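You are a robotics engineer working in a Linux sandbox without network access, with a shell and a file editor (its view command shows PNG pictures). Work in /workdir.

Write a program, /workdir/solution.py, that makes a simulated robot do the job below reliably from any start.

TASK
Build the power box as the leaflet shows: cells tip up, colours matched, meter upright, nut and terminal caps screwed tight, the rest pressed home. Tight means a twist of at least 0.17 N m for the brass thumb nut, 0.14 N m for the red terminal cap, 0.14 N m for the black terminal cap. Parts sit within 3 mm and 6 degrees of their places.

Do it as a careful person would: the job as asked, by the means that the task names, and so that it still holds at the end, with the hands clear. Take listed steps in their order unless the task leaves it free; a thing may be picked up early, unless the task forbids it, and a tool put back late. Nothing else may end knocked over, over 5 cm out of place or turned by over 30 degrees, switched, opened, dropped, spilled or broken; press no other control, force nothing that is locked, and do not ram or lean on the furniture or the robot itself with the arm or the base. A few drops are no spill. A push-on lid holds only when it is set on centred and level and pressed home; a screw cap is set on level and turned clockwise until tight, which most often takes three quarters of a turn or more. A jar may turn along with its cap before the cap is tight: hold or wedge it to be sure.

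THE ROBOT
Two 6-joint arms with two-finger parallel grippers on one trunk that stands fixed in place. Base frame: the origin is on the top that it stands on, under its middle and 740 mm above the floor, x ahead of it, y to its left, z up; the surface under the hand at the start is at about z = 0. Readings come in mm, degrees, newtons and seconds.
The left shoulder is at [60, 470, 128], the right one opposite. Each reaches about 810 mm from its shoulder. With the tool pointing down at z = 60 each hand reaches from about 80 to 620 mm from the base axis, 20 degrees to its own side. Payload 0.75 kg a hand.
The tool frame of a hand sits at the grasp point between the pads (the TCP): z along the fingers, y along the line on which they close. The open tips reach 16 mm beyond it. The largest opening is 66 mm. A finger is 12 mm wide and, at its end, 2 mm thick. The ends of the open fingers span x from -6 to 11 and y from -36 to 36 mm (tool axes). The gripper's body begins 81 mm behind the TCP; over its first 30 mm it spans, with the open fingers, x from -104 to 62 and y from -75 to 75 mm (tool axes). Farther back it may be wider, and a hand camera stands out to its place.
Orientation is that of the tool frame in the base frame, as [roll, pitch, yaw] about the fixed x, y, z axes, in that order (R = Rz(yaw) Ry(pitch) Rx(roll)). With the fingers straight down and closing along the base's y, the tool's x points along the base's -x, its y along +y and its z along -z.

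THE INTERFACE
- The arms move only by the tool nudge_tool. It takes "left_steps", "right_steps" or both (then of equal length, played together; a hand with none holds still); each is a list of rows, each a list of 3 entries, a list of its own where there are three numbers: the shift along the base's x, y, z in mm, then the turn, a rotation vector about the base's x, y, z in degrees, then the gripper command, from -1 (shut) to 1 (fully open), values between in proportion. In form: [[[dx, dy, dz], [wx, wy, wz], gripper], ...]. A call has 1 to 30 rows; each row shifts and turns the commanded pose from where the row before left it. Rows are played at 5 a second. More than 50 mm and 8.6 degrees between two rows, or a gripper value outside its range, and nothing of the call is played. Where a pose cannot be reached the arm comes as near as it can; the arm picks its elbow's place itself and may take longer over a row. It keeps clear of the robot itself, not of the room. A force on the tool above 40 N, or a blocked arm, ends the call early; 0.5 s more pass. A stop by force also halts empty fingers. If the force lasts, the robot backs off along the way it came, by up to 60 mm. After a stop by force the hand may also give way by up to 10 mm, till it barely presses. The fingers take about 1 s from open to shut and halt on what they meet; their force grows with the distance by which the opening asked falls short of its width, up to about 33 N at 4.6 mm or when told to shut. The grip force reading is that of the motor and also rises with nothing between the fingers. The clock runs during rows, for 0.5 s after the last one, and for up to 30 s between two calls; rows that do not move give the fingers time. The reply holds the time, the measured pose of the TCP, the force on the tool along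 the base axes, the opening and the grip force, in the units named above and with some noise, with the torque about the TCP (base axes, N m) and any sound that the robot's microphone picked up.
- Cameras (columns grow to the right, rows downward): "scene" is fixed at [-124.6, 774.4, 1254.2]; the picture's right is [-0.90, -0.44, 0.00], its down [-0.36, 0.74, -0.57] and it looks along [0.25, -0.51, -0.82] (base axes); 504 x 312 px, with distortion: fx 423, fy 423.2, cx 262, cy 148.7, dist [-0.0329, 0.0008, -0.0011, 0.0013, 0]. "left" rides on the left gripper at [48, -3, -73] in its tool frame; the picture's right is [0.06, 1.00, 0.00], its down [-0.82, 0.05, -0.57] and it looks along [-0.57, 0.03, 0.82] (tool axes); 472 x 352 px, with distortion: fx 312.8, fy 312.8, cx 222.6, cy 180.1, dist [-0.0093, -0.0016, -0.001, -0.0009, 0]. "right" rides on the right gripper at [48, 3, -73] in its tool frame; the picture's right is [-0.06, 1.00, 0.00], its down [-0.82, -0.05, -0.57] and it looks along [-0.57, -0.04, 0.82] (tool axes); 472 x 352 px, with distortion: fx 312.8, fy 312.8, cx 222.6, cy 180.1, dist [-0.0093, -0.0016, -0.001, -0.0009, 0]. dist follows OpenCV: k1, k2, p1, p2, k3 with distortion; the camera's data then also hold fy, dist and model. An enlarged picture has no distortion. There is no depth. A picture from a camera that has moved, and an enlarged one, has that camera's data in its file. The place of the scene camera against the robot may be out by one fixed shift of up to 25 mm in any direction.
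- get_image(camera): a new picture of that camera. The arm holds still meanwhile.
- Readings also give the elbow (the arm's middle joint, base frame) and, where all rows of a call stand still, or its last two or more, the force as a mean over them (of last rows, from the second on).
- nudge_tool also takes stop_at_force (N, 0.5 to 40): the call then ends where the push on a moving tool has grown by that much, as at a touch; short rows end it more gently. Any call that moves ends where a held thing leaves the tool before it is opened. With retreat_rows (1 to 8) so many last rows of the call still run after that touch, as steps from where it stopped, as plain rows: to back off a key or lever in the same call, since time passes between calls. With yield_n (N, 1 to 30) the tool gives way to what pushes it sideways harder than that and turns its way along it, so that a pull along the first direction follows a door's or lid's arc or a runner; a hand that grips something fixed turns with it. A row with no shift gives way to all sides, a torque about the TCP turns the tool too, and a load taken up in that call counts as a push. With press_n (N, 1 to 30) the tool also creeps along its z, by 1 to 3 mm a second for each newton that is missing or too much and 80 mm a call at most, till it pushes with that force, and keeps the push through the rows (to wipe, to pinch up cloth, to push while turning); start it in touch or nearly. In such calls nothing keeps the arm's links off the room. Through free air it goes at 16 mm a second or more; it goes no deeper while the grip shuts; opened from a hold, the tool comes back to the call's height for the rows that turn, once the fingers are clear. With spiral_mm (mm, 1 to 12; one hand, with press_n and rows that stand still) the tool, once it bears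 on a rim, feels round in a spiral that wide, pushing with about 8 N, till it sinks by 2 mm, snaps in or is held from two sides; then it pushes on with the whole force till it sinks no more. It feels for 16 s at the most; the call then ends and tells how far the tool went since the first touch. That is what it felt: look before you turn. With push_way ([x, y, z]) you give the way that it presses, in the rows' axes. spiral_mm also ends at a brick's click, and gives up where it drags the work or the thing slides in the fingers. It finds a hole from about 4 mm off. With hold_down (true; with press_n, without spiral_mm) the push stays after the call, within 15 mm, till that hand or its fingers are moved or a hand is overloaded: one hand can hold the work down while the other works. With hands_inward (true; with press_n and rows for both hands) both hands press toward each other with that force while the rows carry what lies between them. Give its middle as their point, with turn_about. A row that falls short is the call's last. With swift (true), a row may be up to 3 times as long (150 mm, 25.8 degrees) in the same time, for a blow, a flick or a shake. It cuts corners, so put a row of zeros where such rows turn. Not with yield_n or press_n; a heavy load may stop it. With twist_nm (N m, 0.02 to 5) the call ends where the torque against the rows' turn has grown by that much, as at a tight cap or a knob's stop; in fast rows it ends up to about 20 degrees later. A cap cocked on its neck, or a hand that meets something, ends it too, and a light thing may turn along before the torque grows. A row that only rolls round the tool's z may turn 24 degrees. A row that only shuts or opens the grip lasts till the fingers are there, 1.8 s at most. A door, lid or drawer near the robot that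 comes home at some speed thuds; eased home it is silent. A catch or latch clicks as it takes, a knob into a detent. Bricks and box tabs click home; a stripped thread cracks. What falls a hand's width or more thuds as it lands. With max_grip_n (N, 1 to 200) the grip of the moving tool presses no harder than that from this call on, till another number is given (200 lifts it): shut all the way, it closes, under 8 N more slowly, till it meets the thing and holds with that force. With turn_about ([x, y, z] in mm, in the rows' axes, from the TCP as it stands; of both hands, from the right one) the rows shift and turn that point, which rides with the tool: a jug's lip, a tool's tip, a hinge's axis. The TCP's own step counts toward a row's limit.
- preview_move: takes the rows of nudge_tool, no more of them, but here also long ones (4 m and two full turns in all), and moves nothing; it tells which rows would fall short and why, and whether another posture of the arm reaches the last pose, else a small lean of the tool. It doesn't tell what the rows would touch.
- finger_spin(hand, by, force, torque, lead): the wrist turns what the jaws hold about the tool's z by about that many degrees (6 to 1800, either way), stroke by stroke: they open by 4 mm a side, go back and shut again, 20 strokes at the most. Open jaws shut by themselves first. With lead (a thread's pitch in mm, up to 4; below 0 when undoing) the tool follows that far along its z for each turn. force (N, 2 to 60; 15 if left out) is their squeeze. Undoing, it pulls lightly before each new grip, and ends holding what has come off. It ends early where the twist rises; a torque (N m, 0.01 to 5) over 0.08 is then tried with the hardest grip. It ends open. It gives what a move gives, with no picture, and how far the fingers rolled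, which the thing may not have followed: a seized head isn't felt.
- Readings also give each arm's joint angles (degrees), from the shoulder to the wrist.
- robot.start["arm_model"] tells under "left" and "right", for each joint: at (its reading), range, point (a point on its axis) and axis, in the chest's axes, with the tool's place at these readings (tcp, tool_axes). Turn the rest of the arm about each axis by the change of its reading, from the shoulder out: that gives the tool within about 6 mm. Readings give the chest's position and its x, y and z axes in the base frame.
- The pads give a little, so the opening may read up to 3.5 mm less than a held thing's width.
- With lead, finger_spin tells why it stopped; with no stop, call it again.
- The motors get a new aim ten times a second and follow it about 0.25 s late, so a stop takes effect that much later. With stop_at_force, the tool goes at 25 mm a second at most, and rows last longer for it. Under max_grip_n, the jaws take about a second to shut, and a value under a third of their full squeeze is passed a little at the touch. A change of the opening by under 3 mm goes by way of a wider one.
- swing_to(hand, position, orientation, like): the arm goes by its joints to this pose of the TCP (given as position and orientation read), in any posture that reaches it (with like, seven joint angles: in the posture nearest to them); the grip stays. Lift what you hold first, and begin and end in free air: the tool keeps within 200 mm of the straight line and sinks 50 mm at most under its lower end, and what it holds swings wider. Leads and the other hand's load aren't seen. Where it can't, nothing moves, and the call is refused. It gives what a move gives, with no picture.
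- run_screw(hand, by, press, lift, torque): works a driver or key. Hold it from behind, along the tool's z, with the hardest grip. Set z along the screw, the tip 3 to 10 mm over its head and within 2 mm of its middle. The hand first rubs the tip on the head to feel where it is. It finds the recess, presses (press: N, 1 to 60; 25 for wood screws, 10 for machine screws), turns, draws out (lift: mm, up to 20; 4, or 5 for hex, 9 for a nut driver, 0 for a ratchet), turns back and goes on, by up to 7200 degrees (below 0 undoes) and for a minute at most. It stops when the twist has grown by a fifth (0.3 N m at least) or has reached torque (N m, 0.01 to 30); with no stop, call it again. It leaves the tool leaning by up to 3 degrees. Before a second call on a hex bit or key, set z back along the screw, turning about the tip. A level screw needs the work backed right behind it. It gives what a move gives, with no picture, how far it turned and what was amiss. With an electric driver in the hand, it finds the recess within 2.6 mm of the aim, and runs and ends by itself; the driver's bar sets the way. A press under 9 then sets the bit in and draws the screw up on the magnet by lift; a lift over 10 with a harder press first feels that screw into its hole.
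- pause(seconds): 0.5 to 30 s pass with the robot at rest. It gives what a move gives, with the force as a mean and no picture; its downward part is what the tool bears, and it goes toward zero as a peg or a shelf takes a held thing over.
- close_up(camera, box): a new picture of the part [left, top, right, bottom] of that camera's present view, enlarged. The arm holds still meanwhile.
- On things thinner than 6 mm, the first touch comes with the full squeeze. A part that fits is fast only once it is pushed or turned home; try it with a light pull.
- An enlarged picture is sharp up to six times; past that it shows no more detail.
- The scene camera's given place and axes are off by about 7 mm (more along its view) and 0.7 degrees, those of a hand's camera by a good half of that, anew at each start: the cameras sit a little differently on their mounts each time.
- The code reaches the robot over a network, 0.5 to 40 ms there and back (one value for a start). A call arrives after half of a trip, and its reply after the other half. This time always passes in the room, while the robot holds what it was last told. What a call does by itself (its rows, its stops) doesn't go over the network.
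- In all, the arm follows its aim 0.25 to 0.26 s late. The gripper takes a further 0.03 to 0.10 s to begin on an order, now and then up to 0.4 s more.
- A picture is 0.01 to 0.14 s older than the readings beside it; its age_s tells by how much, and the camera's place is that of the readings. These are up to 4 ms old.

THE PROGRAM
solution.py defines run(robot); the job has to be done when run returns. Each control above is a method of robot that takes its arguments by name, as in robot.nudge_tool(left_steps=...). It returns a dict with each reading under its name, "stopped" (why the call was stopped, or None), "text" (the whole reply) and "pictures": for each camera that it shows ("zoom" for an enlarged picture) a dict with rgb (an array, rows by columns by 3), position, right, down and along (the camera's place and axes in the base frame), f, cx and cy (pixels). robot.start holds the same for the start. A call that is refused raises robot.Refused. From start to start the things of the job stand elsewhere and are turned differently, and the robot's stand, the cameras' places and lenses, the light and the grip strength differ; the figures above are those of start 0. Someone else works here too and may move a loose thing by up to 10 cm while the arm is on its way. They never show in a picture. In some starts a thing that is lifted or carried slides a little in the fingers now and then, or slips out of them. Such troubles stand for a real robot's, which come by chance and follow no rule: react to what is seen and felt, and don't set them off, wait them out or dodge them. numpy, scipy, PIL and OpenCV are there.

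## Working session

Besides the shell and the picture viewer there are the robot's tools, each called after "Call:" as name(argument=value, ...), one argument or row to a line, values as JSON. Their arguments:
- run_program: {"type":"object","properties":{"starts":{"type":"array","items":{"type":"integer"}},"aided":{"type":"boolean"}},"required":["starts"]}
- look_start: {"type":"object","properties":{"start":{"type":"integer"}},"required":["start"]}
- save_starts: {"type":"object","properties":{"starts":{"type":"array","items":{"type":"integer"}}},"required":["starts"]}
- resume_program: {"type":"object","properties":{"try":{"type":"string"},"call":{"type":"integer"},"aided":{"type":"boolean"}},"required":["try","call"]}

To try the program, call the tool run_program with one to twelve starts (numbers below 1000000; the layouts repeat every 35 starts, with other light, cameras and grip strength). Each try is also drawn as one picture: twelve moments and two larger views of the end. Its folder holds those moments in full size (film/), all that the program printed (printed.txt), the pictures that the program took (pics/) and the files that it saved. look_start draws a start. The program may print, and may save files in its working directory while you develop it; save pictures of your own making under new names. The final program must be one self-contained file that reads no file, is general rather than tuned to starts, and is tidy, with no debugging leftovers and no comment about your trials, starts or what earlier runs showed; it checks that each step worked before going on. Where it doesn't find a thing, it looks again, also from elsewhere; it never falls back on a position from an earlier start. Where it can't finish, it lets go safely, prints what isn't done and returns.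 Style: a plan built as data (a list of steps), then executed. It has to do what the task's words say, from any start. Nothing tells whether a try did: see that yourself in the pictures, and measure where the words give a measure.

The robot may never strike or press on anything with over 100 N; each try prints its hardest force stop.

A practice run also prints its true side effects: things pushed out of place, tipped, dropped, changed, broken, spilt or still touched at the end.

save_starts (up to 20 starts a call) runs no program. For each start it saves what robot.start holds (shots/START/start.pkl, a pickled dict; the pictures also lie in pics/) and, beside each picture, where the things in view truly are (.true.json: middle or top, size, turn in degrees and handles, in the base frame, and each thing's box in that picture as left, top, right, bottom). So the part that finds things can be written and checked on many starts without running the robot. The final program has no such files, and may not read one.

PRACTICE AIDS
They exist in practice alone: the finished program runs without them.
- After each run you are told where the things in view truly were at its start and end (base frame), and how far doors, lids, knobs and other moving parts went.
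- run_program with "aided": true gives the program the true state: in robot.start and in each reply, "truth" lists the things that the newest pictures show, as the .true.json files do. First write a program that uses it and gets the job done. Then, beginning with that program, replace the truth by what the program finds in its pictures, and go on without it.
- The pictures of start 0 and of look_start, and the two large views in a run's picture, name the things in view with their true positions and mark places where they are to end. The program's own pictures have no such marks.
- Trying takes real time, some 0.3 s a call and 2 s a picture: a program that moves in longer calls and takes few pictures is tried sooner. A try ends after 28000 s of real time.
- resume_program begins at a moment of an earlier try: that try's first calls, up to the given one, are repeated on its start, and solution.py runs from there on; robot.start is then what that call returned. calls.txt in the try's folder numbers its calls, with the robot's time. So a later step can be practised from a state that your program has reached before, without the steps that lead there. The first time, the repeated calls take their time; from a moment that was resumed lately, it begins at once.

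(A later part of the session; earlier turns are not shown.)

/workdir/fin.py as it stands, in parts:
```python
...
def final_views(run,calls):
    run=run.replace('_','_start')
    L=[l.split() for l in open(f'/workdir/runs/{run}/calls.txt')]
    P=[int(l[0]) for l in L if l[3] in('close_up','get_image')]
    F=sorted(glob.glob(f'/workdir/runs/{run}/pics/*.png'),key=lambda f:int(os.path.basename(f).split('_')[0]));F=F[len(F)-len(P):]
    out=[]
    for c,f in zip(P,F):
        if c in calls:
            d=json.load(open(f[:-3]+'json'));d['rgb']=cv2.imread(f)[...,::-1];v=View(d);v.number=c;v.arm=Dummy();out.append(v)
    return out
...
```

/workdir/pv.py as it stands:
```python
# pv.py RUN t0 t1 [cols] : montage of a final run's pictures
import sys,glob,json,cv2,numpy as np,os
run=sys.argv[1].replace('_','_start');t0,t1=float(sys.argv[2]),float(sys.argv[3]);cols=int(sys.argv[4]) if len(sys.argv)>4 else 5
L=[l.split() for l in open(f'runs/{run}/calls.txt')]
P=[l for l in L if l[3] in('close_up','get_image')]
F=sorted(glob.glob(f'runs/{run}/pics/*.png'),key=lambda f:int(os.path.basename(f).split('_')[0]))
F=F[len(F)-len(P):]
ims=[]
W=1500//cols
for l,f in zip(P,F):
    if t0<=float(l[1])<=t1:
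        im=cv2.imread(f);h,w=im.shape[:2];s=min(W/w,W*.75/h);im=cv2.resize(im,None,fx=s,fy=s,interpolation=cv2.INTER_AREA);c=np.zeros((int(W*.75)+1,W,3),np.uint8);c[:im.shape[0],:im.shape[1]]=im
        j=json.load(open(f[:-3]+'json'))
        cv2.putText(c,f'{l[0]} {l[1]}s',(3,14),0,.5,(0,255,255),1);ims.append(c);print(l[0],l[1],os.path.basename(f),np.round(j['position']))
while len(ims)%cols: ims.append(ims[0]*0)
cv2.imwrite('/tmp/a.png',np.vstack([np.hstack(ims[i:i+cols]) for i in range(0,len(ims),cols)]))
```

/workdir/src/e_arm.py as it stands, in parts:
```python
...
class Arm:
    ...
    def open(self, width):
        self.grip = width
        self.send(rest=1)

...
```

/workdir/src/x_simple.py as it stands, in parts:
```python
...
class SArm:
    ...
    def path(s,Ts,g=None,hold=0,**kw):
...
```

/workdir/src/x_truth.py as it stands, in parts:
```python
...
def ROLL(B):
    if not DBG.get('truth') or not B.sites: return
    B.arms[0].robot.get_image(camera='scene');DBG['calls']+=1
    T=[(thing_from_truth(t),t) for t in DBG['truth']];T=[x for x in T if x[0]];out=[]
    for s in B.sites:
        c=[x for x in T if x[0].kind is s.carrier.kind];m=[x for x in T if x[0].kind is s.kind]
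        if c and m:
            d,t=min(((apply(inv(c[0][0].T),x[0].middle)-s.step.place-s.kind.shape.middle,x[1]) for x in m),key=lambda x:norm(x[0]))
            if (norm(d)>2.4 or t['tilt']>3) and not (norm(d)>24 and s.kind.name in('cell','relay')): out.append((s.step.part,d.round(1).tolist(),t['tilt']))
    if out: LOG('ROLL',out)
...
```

View /tmp/ends.png

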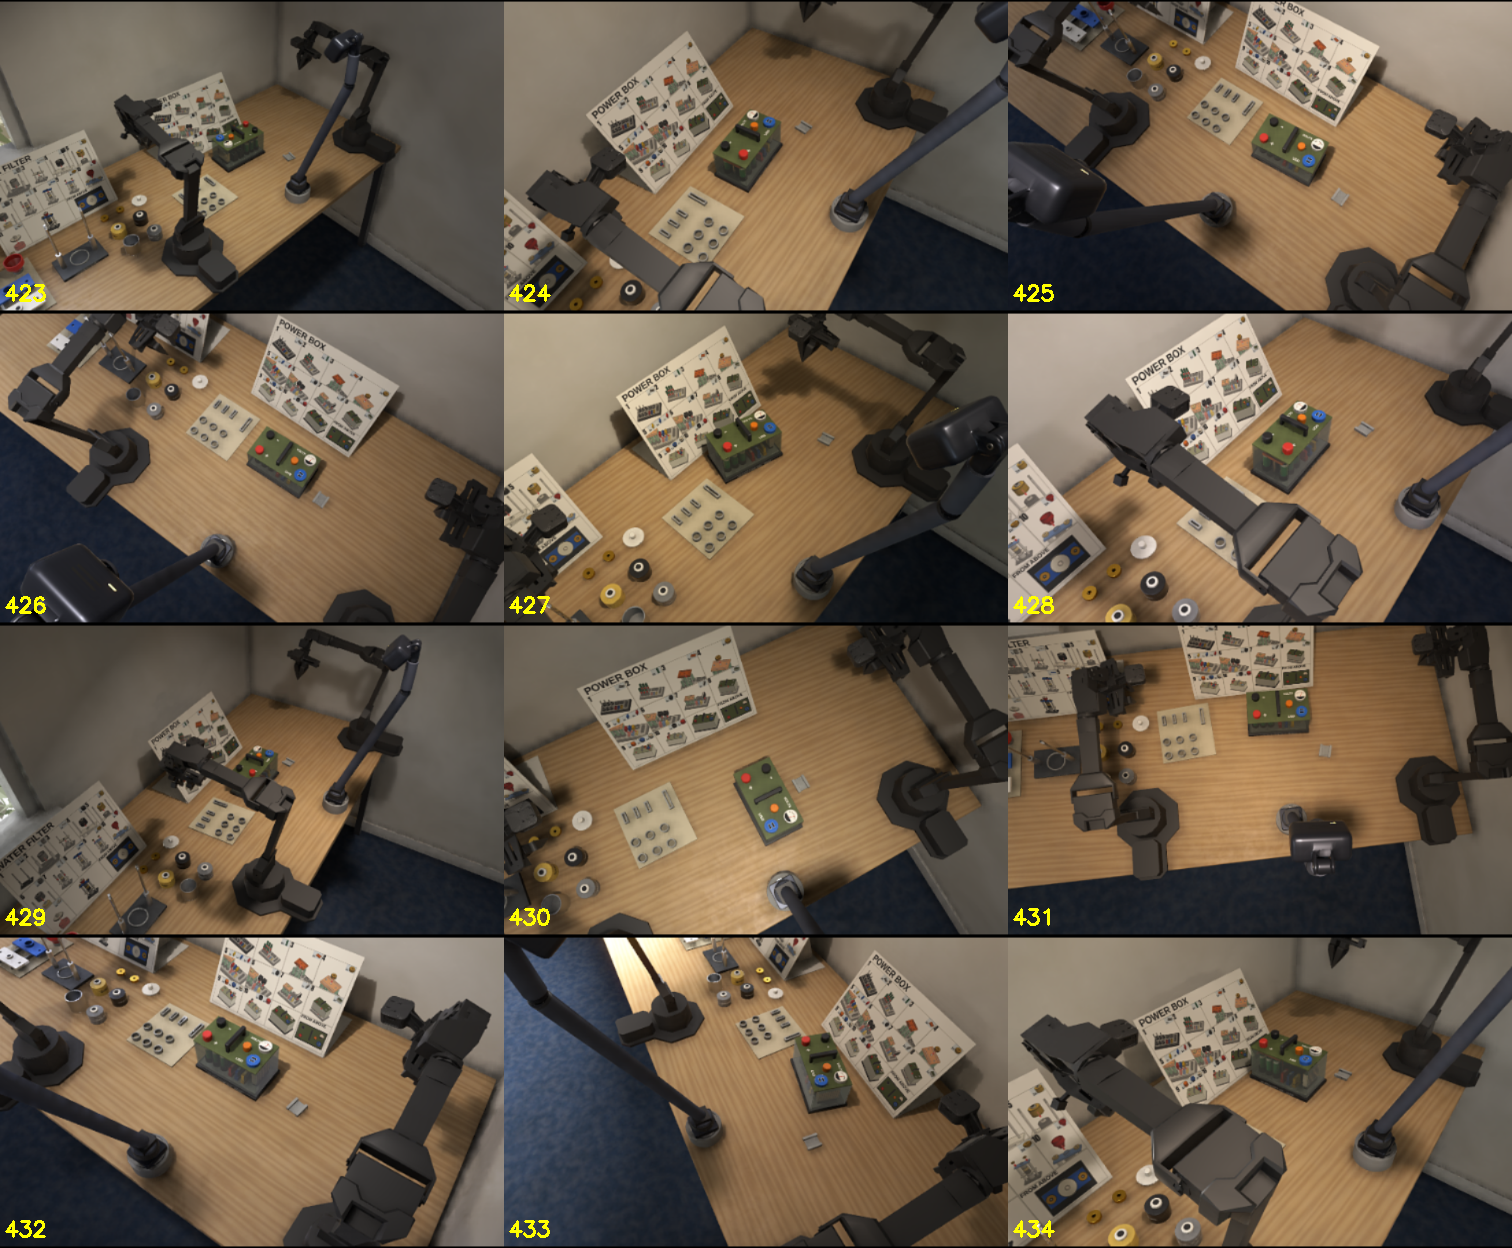

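View /tmp/a.png

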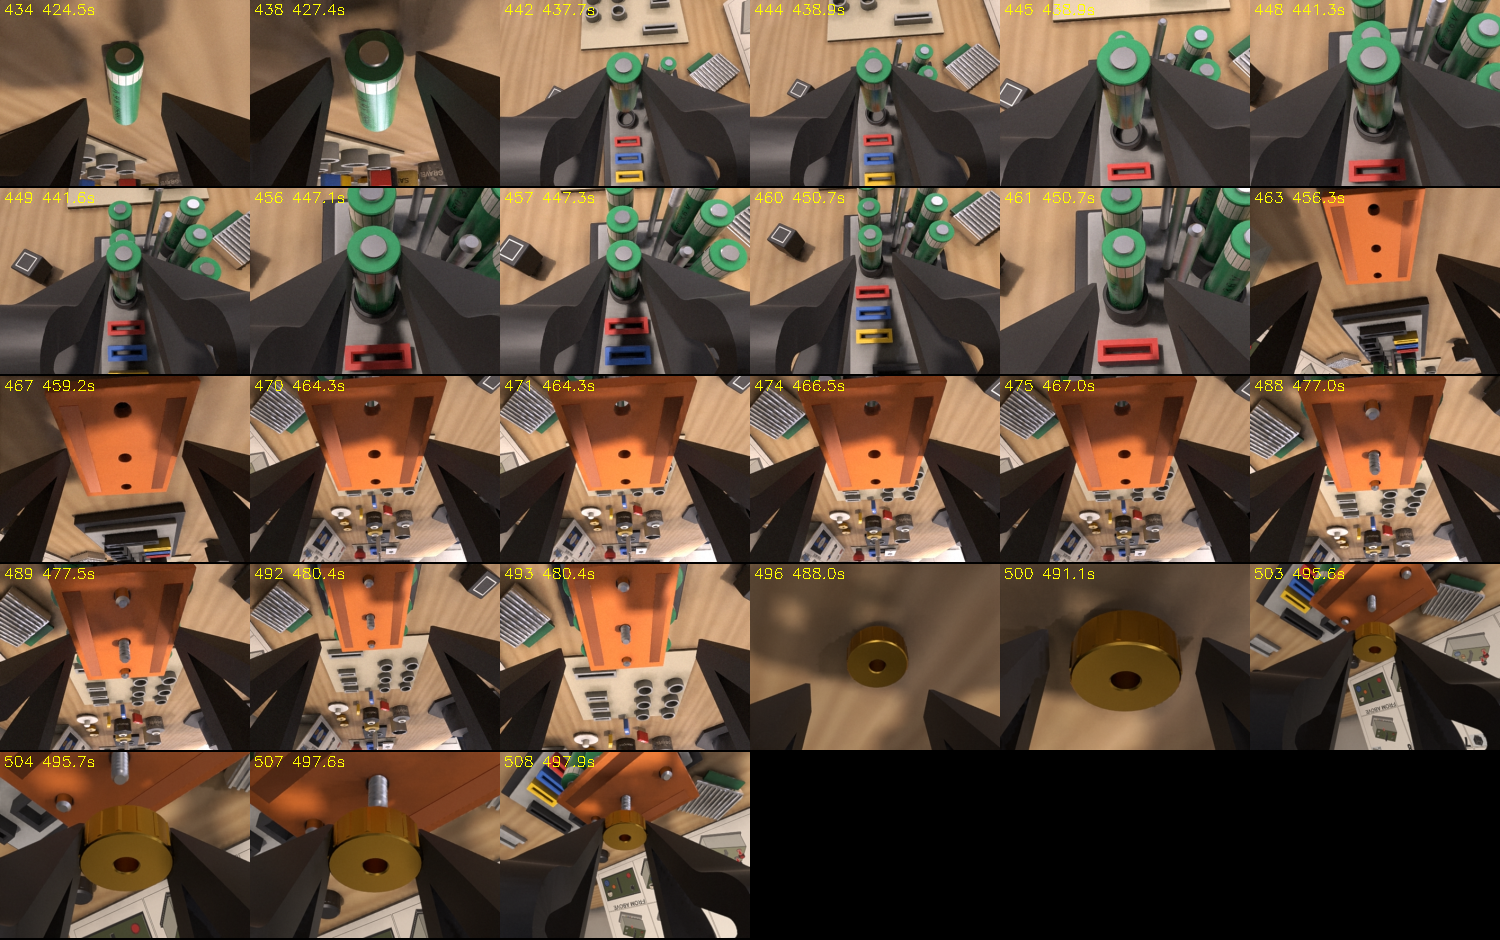

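```bash
cd /workdir && diff solution.py bak/final_056.py && echo same; ./py pv.py 056_432 420 500 6 | wc -l
```

```text
same
27
```

View /tmp/a.png

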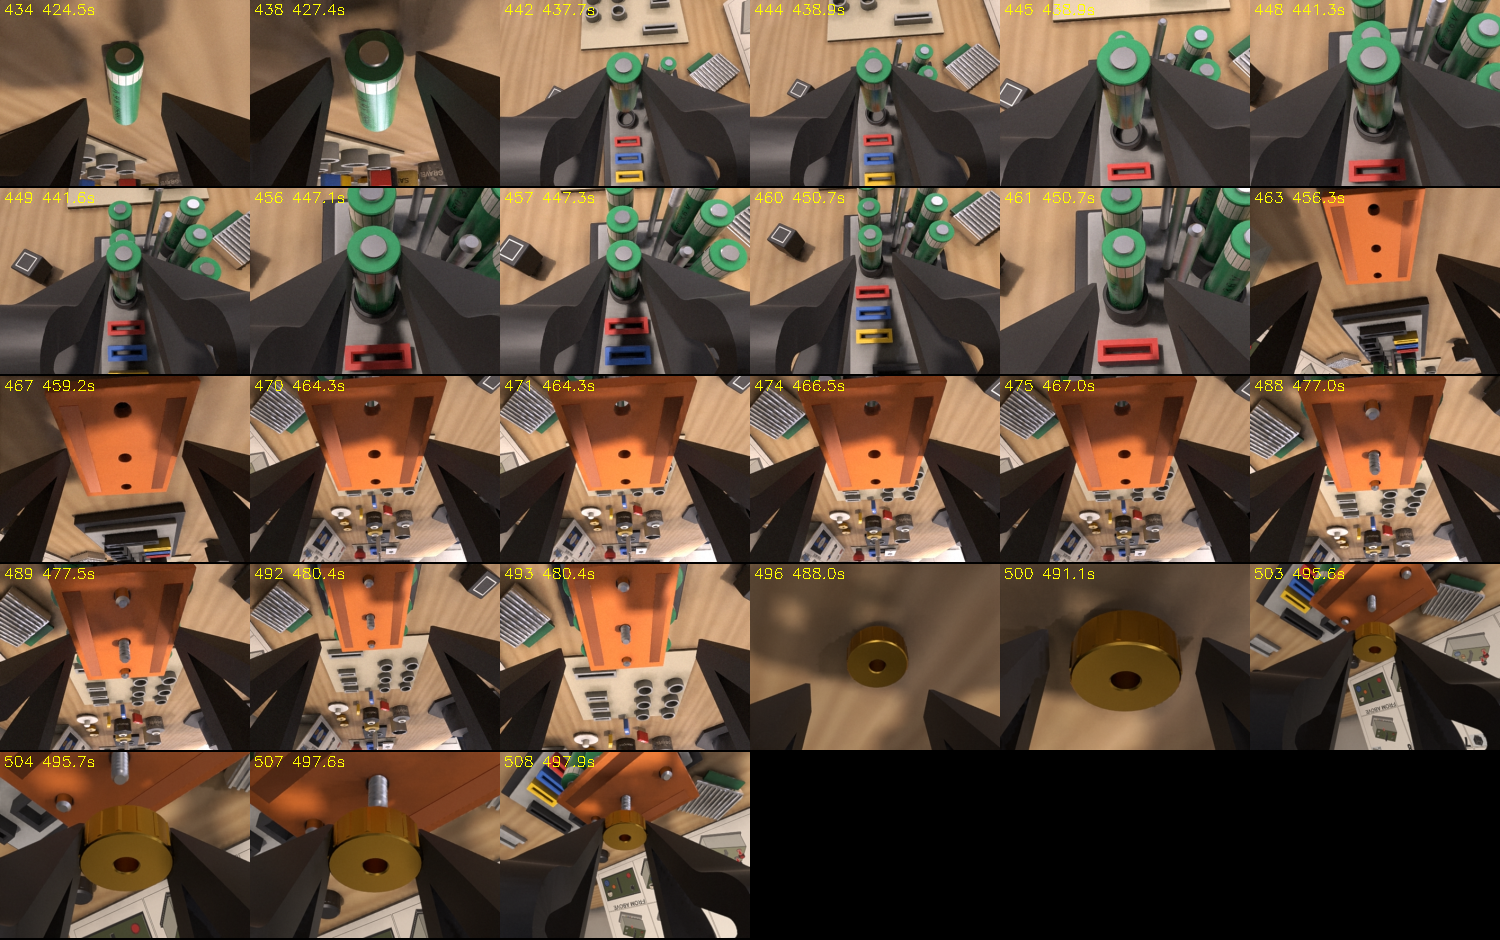

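```bash
cd /workdir && cat > /tmp/cells.py <<'E'
import glob,cv2,numpy as np,os
ims=[]
for d in sorted(glob.glob('runs/056_start*')):
    L=[l.split() for l in open(d+'/calls.txt')]
    P=[l for l in L if l[3] in('close_up','get_image')]
    F=sorted(glob.glob(d+'/pics/*.png'),key=lambda f:int(os.path.basename(f).split('_')[0]))
    F=F[len(F)-len(P):]
    k=None
    for i,(l,f) in enumerate(zip(P,F)):
        if float(l[1])<230: continue
        h=cv2.cvtColor(cv2.resize(cv2.imread(f),(120,90)),cv2.COLOR_BGR2HSV)
        o=((h[...,0]>=4)&(h[...,0]<=12)&(h[...,1]>175)&(h[...,2]>90)).mean()
        if o>.12: k=i;break
    j=k-1
    while j>0:
        h=cv2.cvtColor(cv2.resize(cv2.imread(F[j]),(120,90)),cv2.COLOR_BGR2HSV)
        if ((h[...,0]>55)&(h[...,0]<90)&(h[...,1]>80)).mean()>.04: break
        j-=1
    print(d,P[j][1],P[k][1],'end',L[-1][1],len(L), sorted({' '.join(l[3:]) for l in L}))
    im=cv2.imread(F[j-1]);h,w=im.shape[:2];s=min(480/w,360/h);im=cv2.resize(im,None,fx=s,fy=s,interpolation=cv2.INTER_AREA);c=np.zeros((361,481,3),np.uint8);c[:im.shape[0],:im.shape[1]]=im
    cv2.putText(c,d[-3:]+' '+P[j-1][1],(4,350),0,.7,(0,255,255),2); ims.append(c)
cv2.imwrite('/tmp/cells.png',np.vstack([np.hstack(ims[i:i+4]) for i in range(0,12,4)]))
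E
./py /tmp/cells.py
```

```text
runs/056_start423 544.0 870.6 end 1244.8 1061 ['close_up', 'nudge_tool']
runs/056_start424 451.9 457.4 end 1300.0 1169 ['close_up', 'nudge_tool']
runs/056_start425 378.1 401.5 end 1149.2 1012 ['close_up', 'nudge_tool']
runs/056_start426 402.7 443.3 end 1202.8 1078 ['close_up', 'nudge_tool']
runs/056_start427 386.8 441.3 end 1212.4 1058 ['close_up', 'nudge_tool']
runs/056_start428 330.9 339.4 end 1196.4 1007 ['close_up', 'nudge_tool']
runs/056_start429 392.6 428.1 end 1295.6 1131 ['close_up', 'nudge_tool']
runs/056_start430 391.4 407.3 end 1186.9 1112 ['close_up', 'nudge_tool']
runs/056_start431 382.8 405.7 end 1176.9 1035 ['close_up', 'nudge_tool']
runs/056_start432 450.7 459.2 end 1267.4 1132 ['close_up', 'nudge_tool']
runs/056_start433 425.5 428.0 end 1343.6 1136 ['close_up', 'nudge_tool']
runs/056_start434 377.0 383.1 end 1208.4 1080 ['close_up', 'nudge_tool']
```

View /tmp/cells.png

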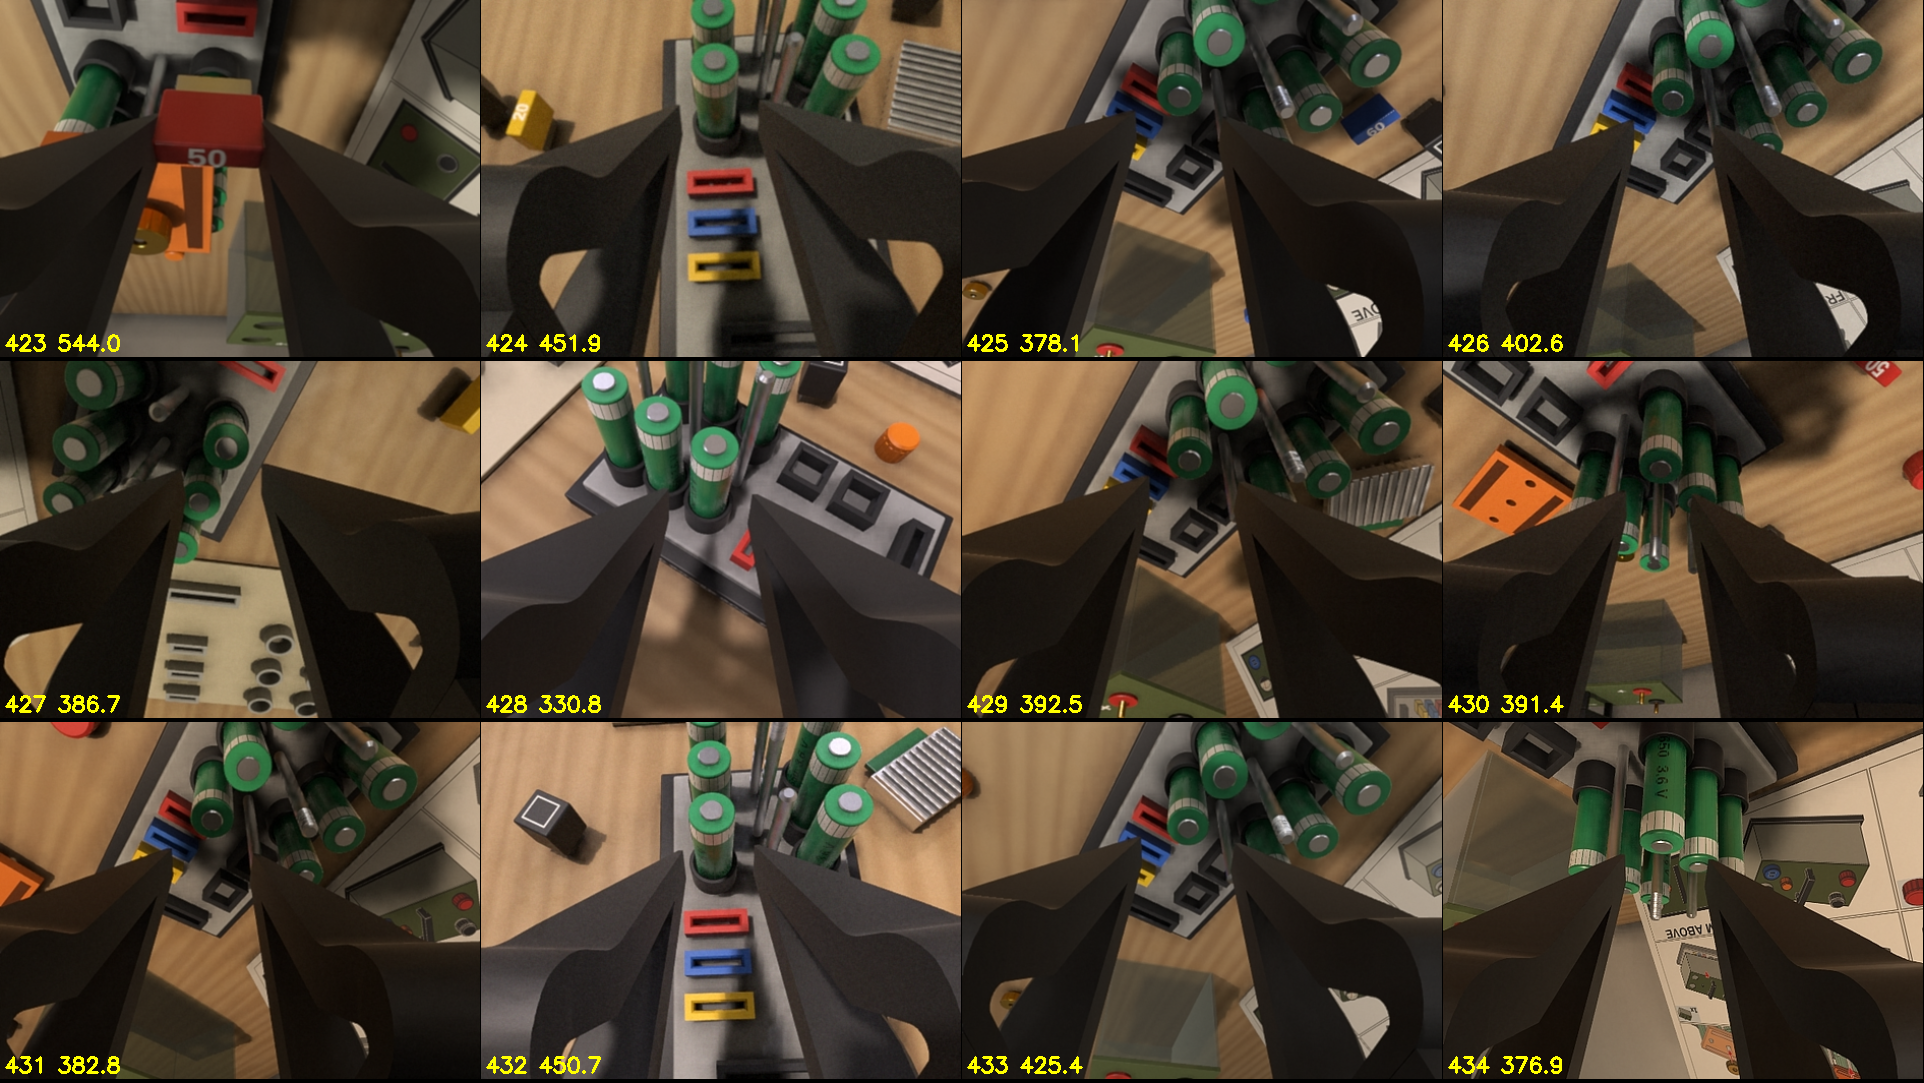

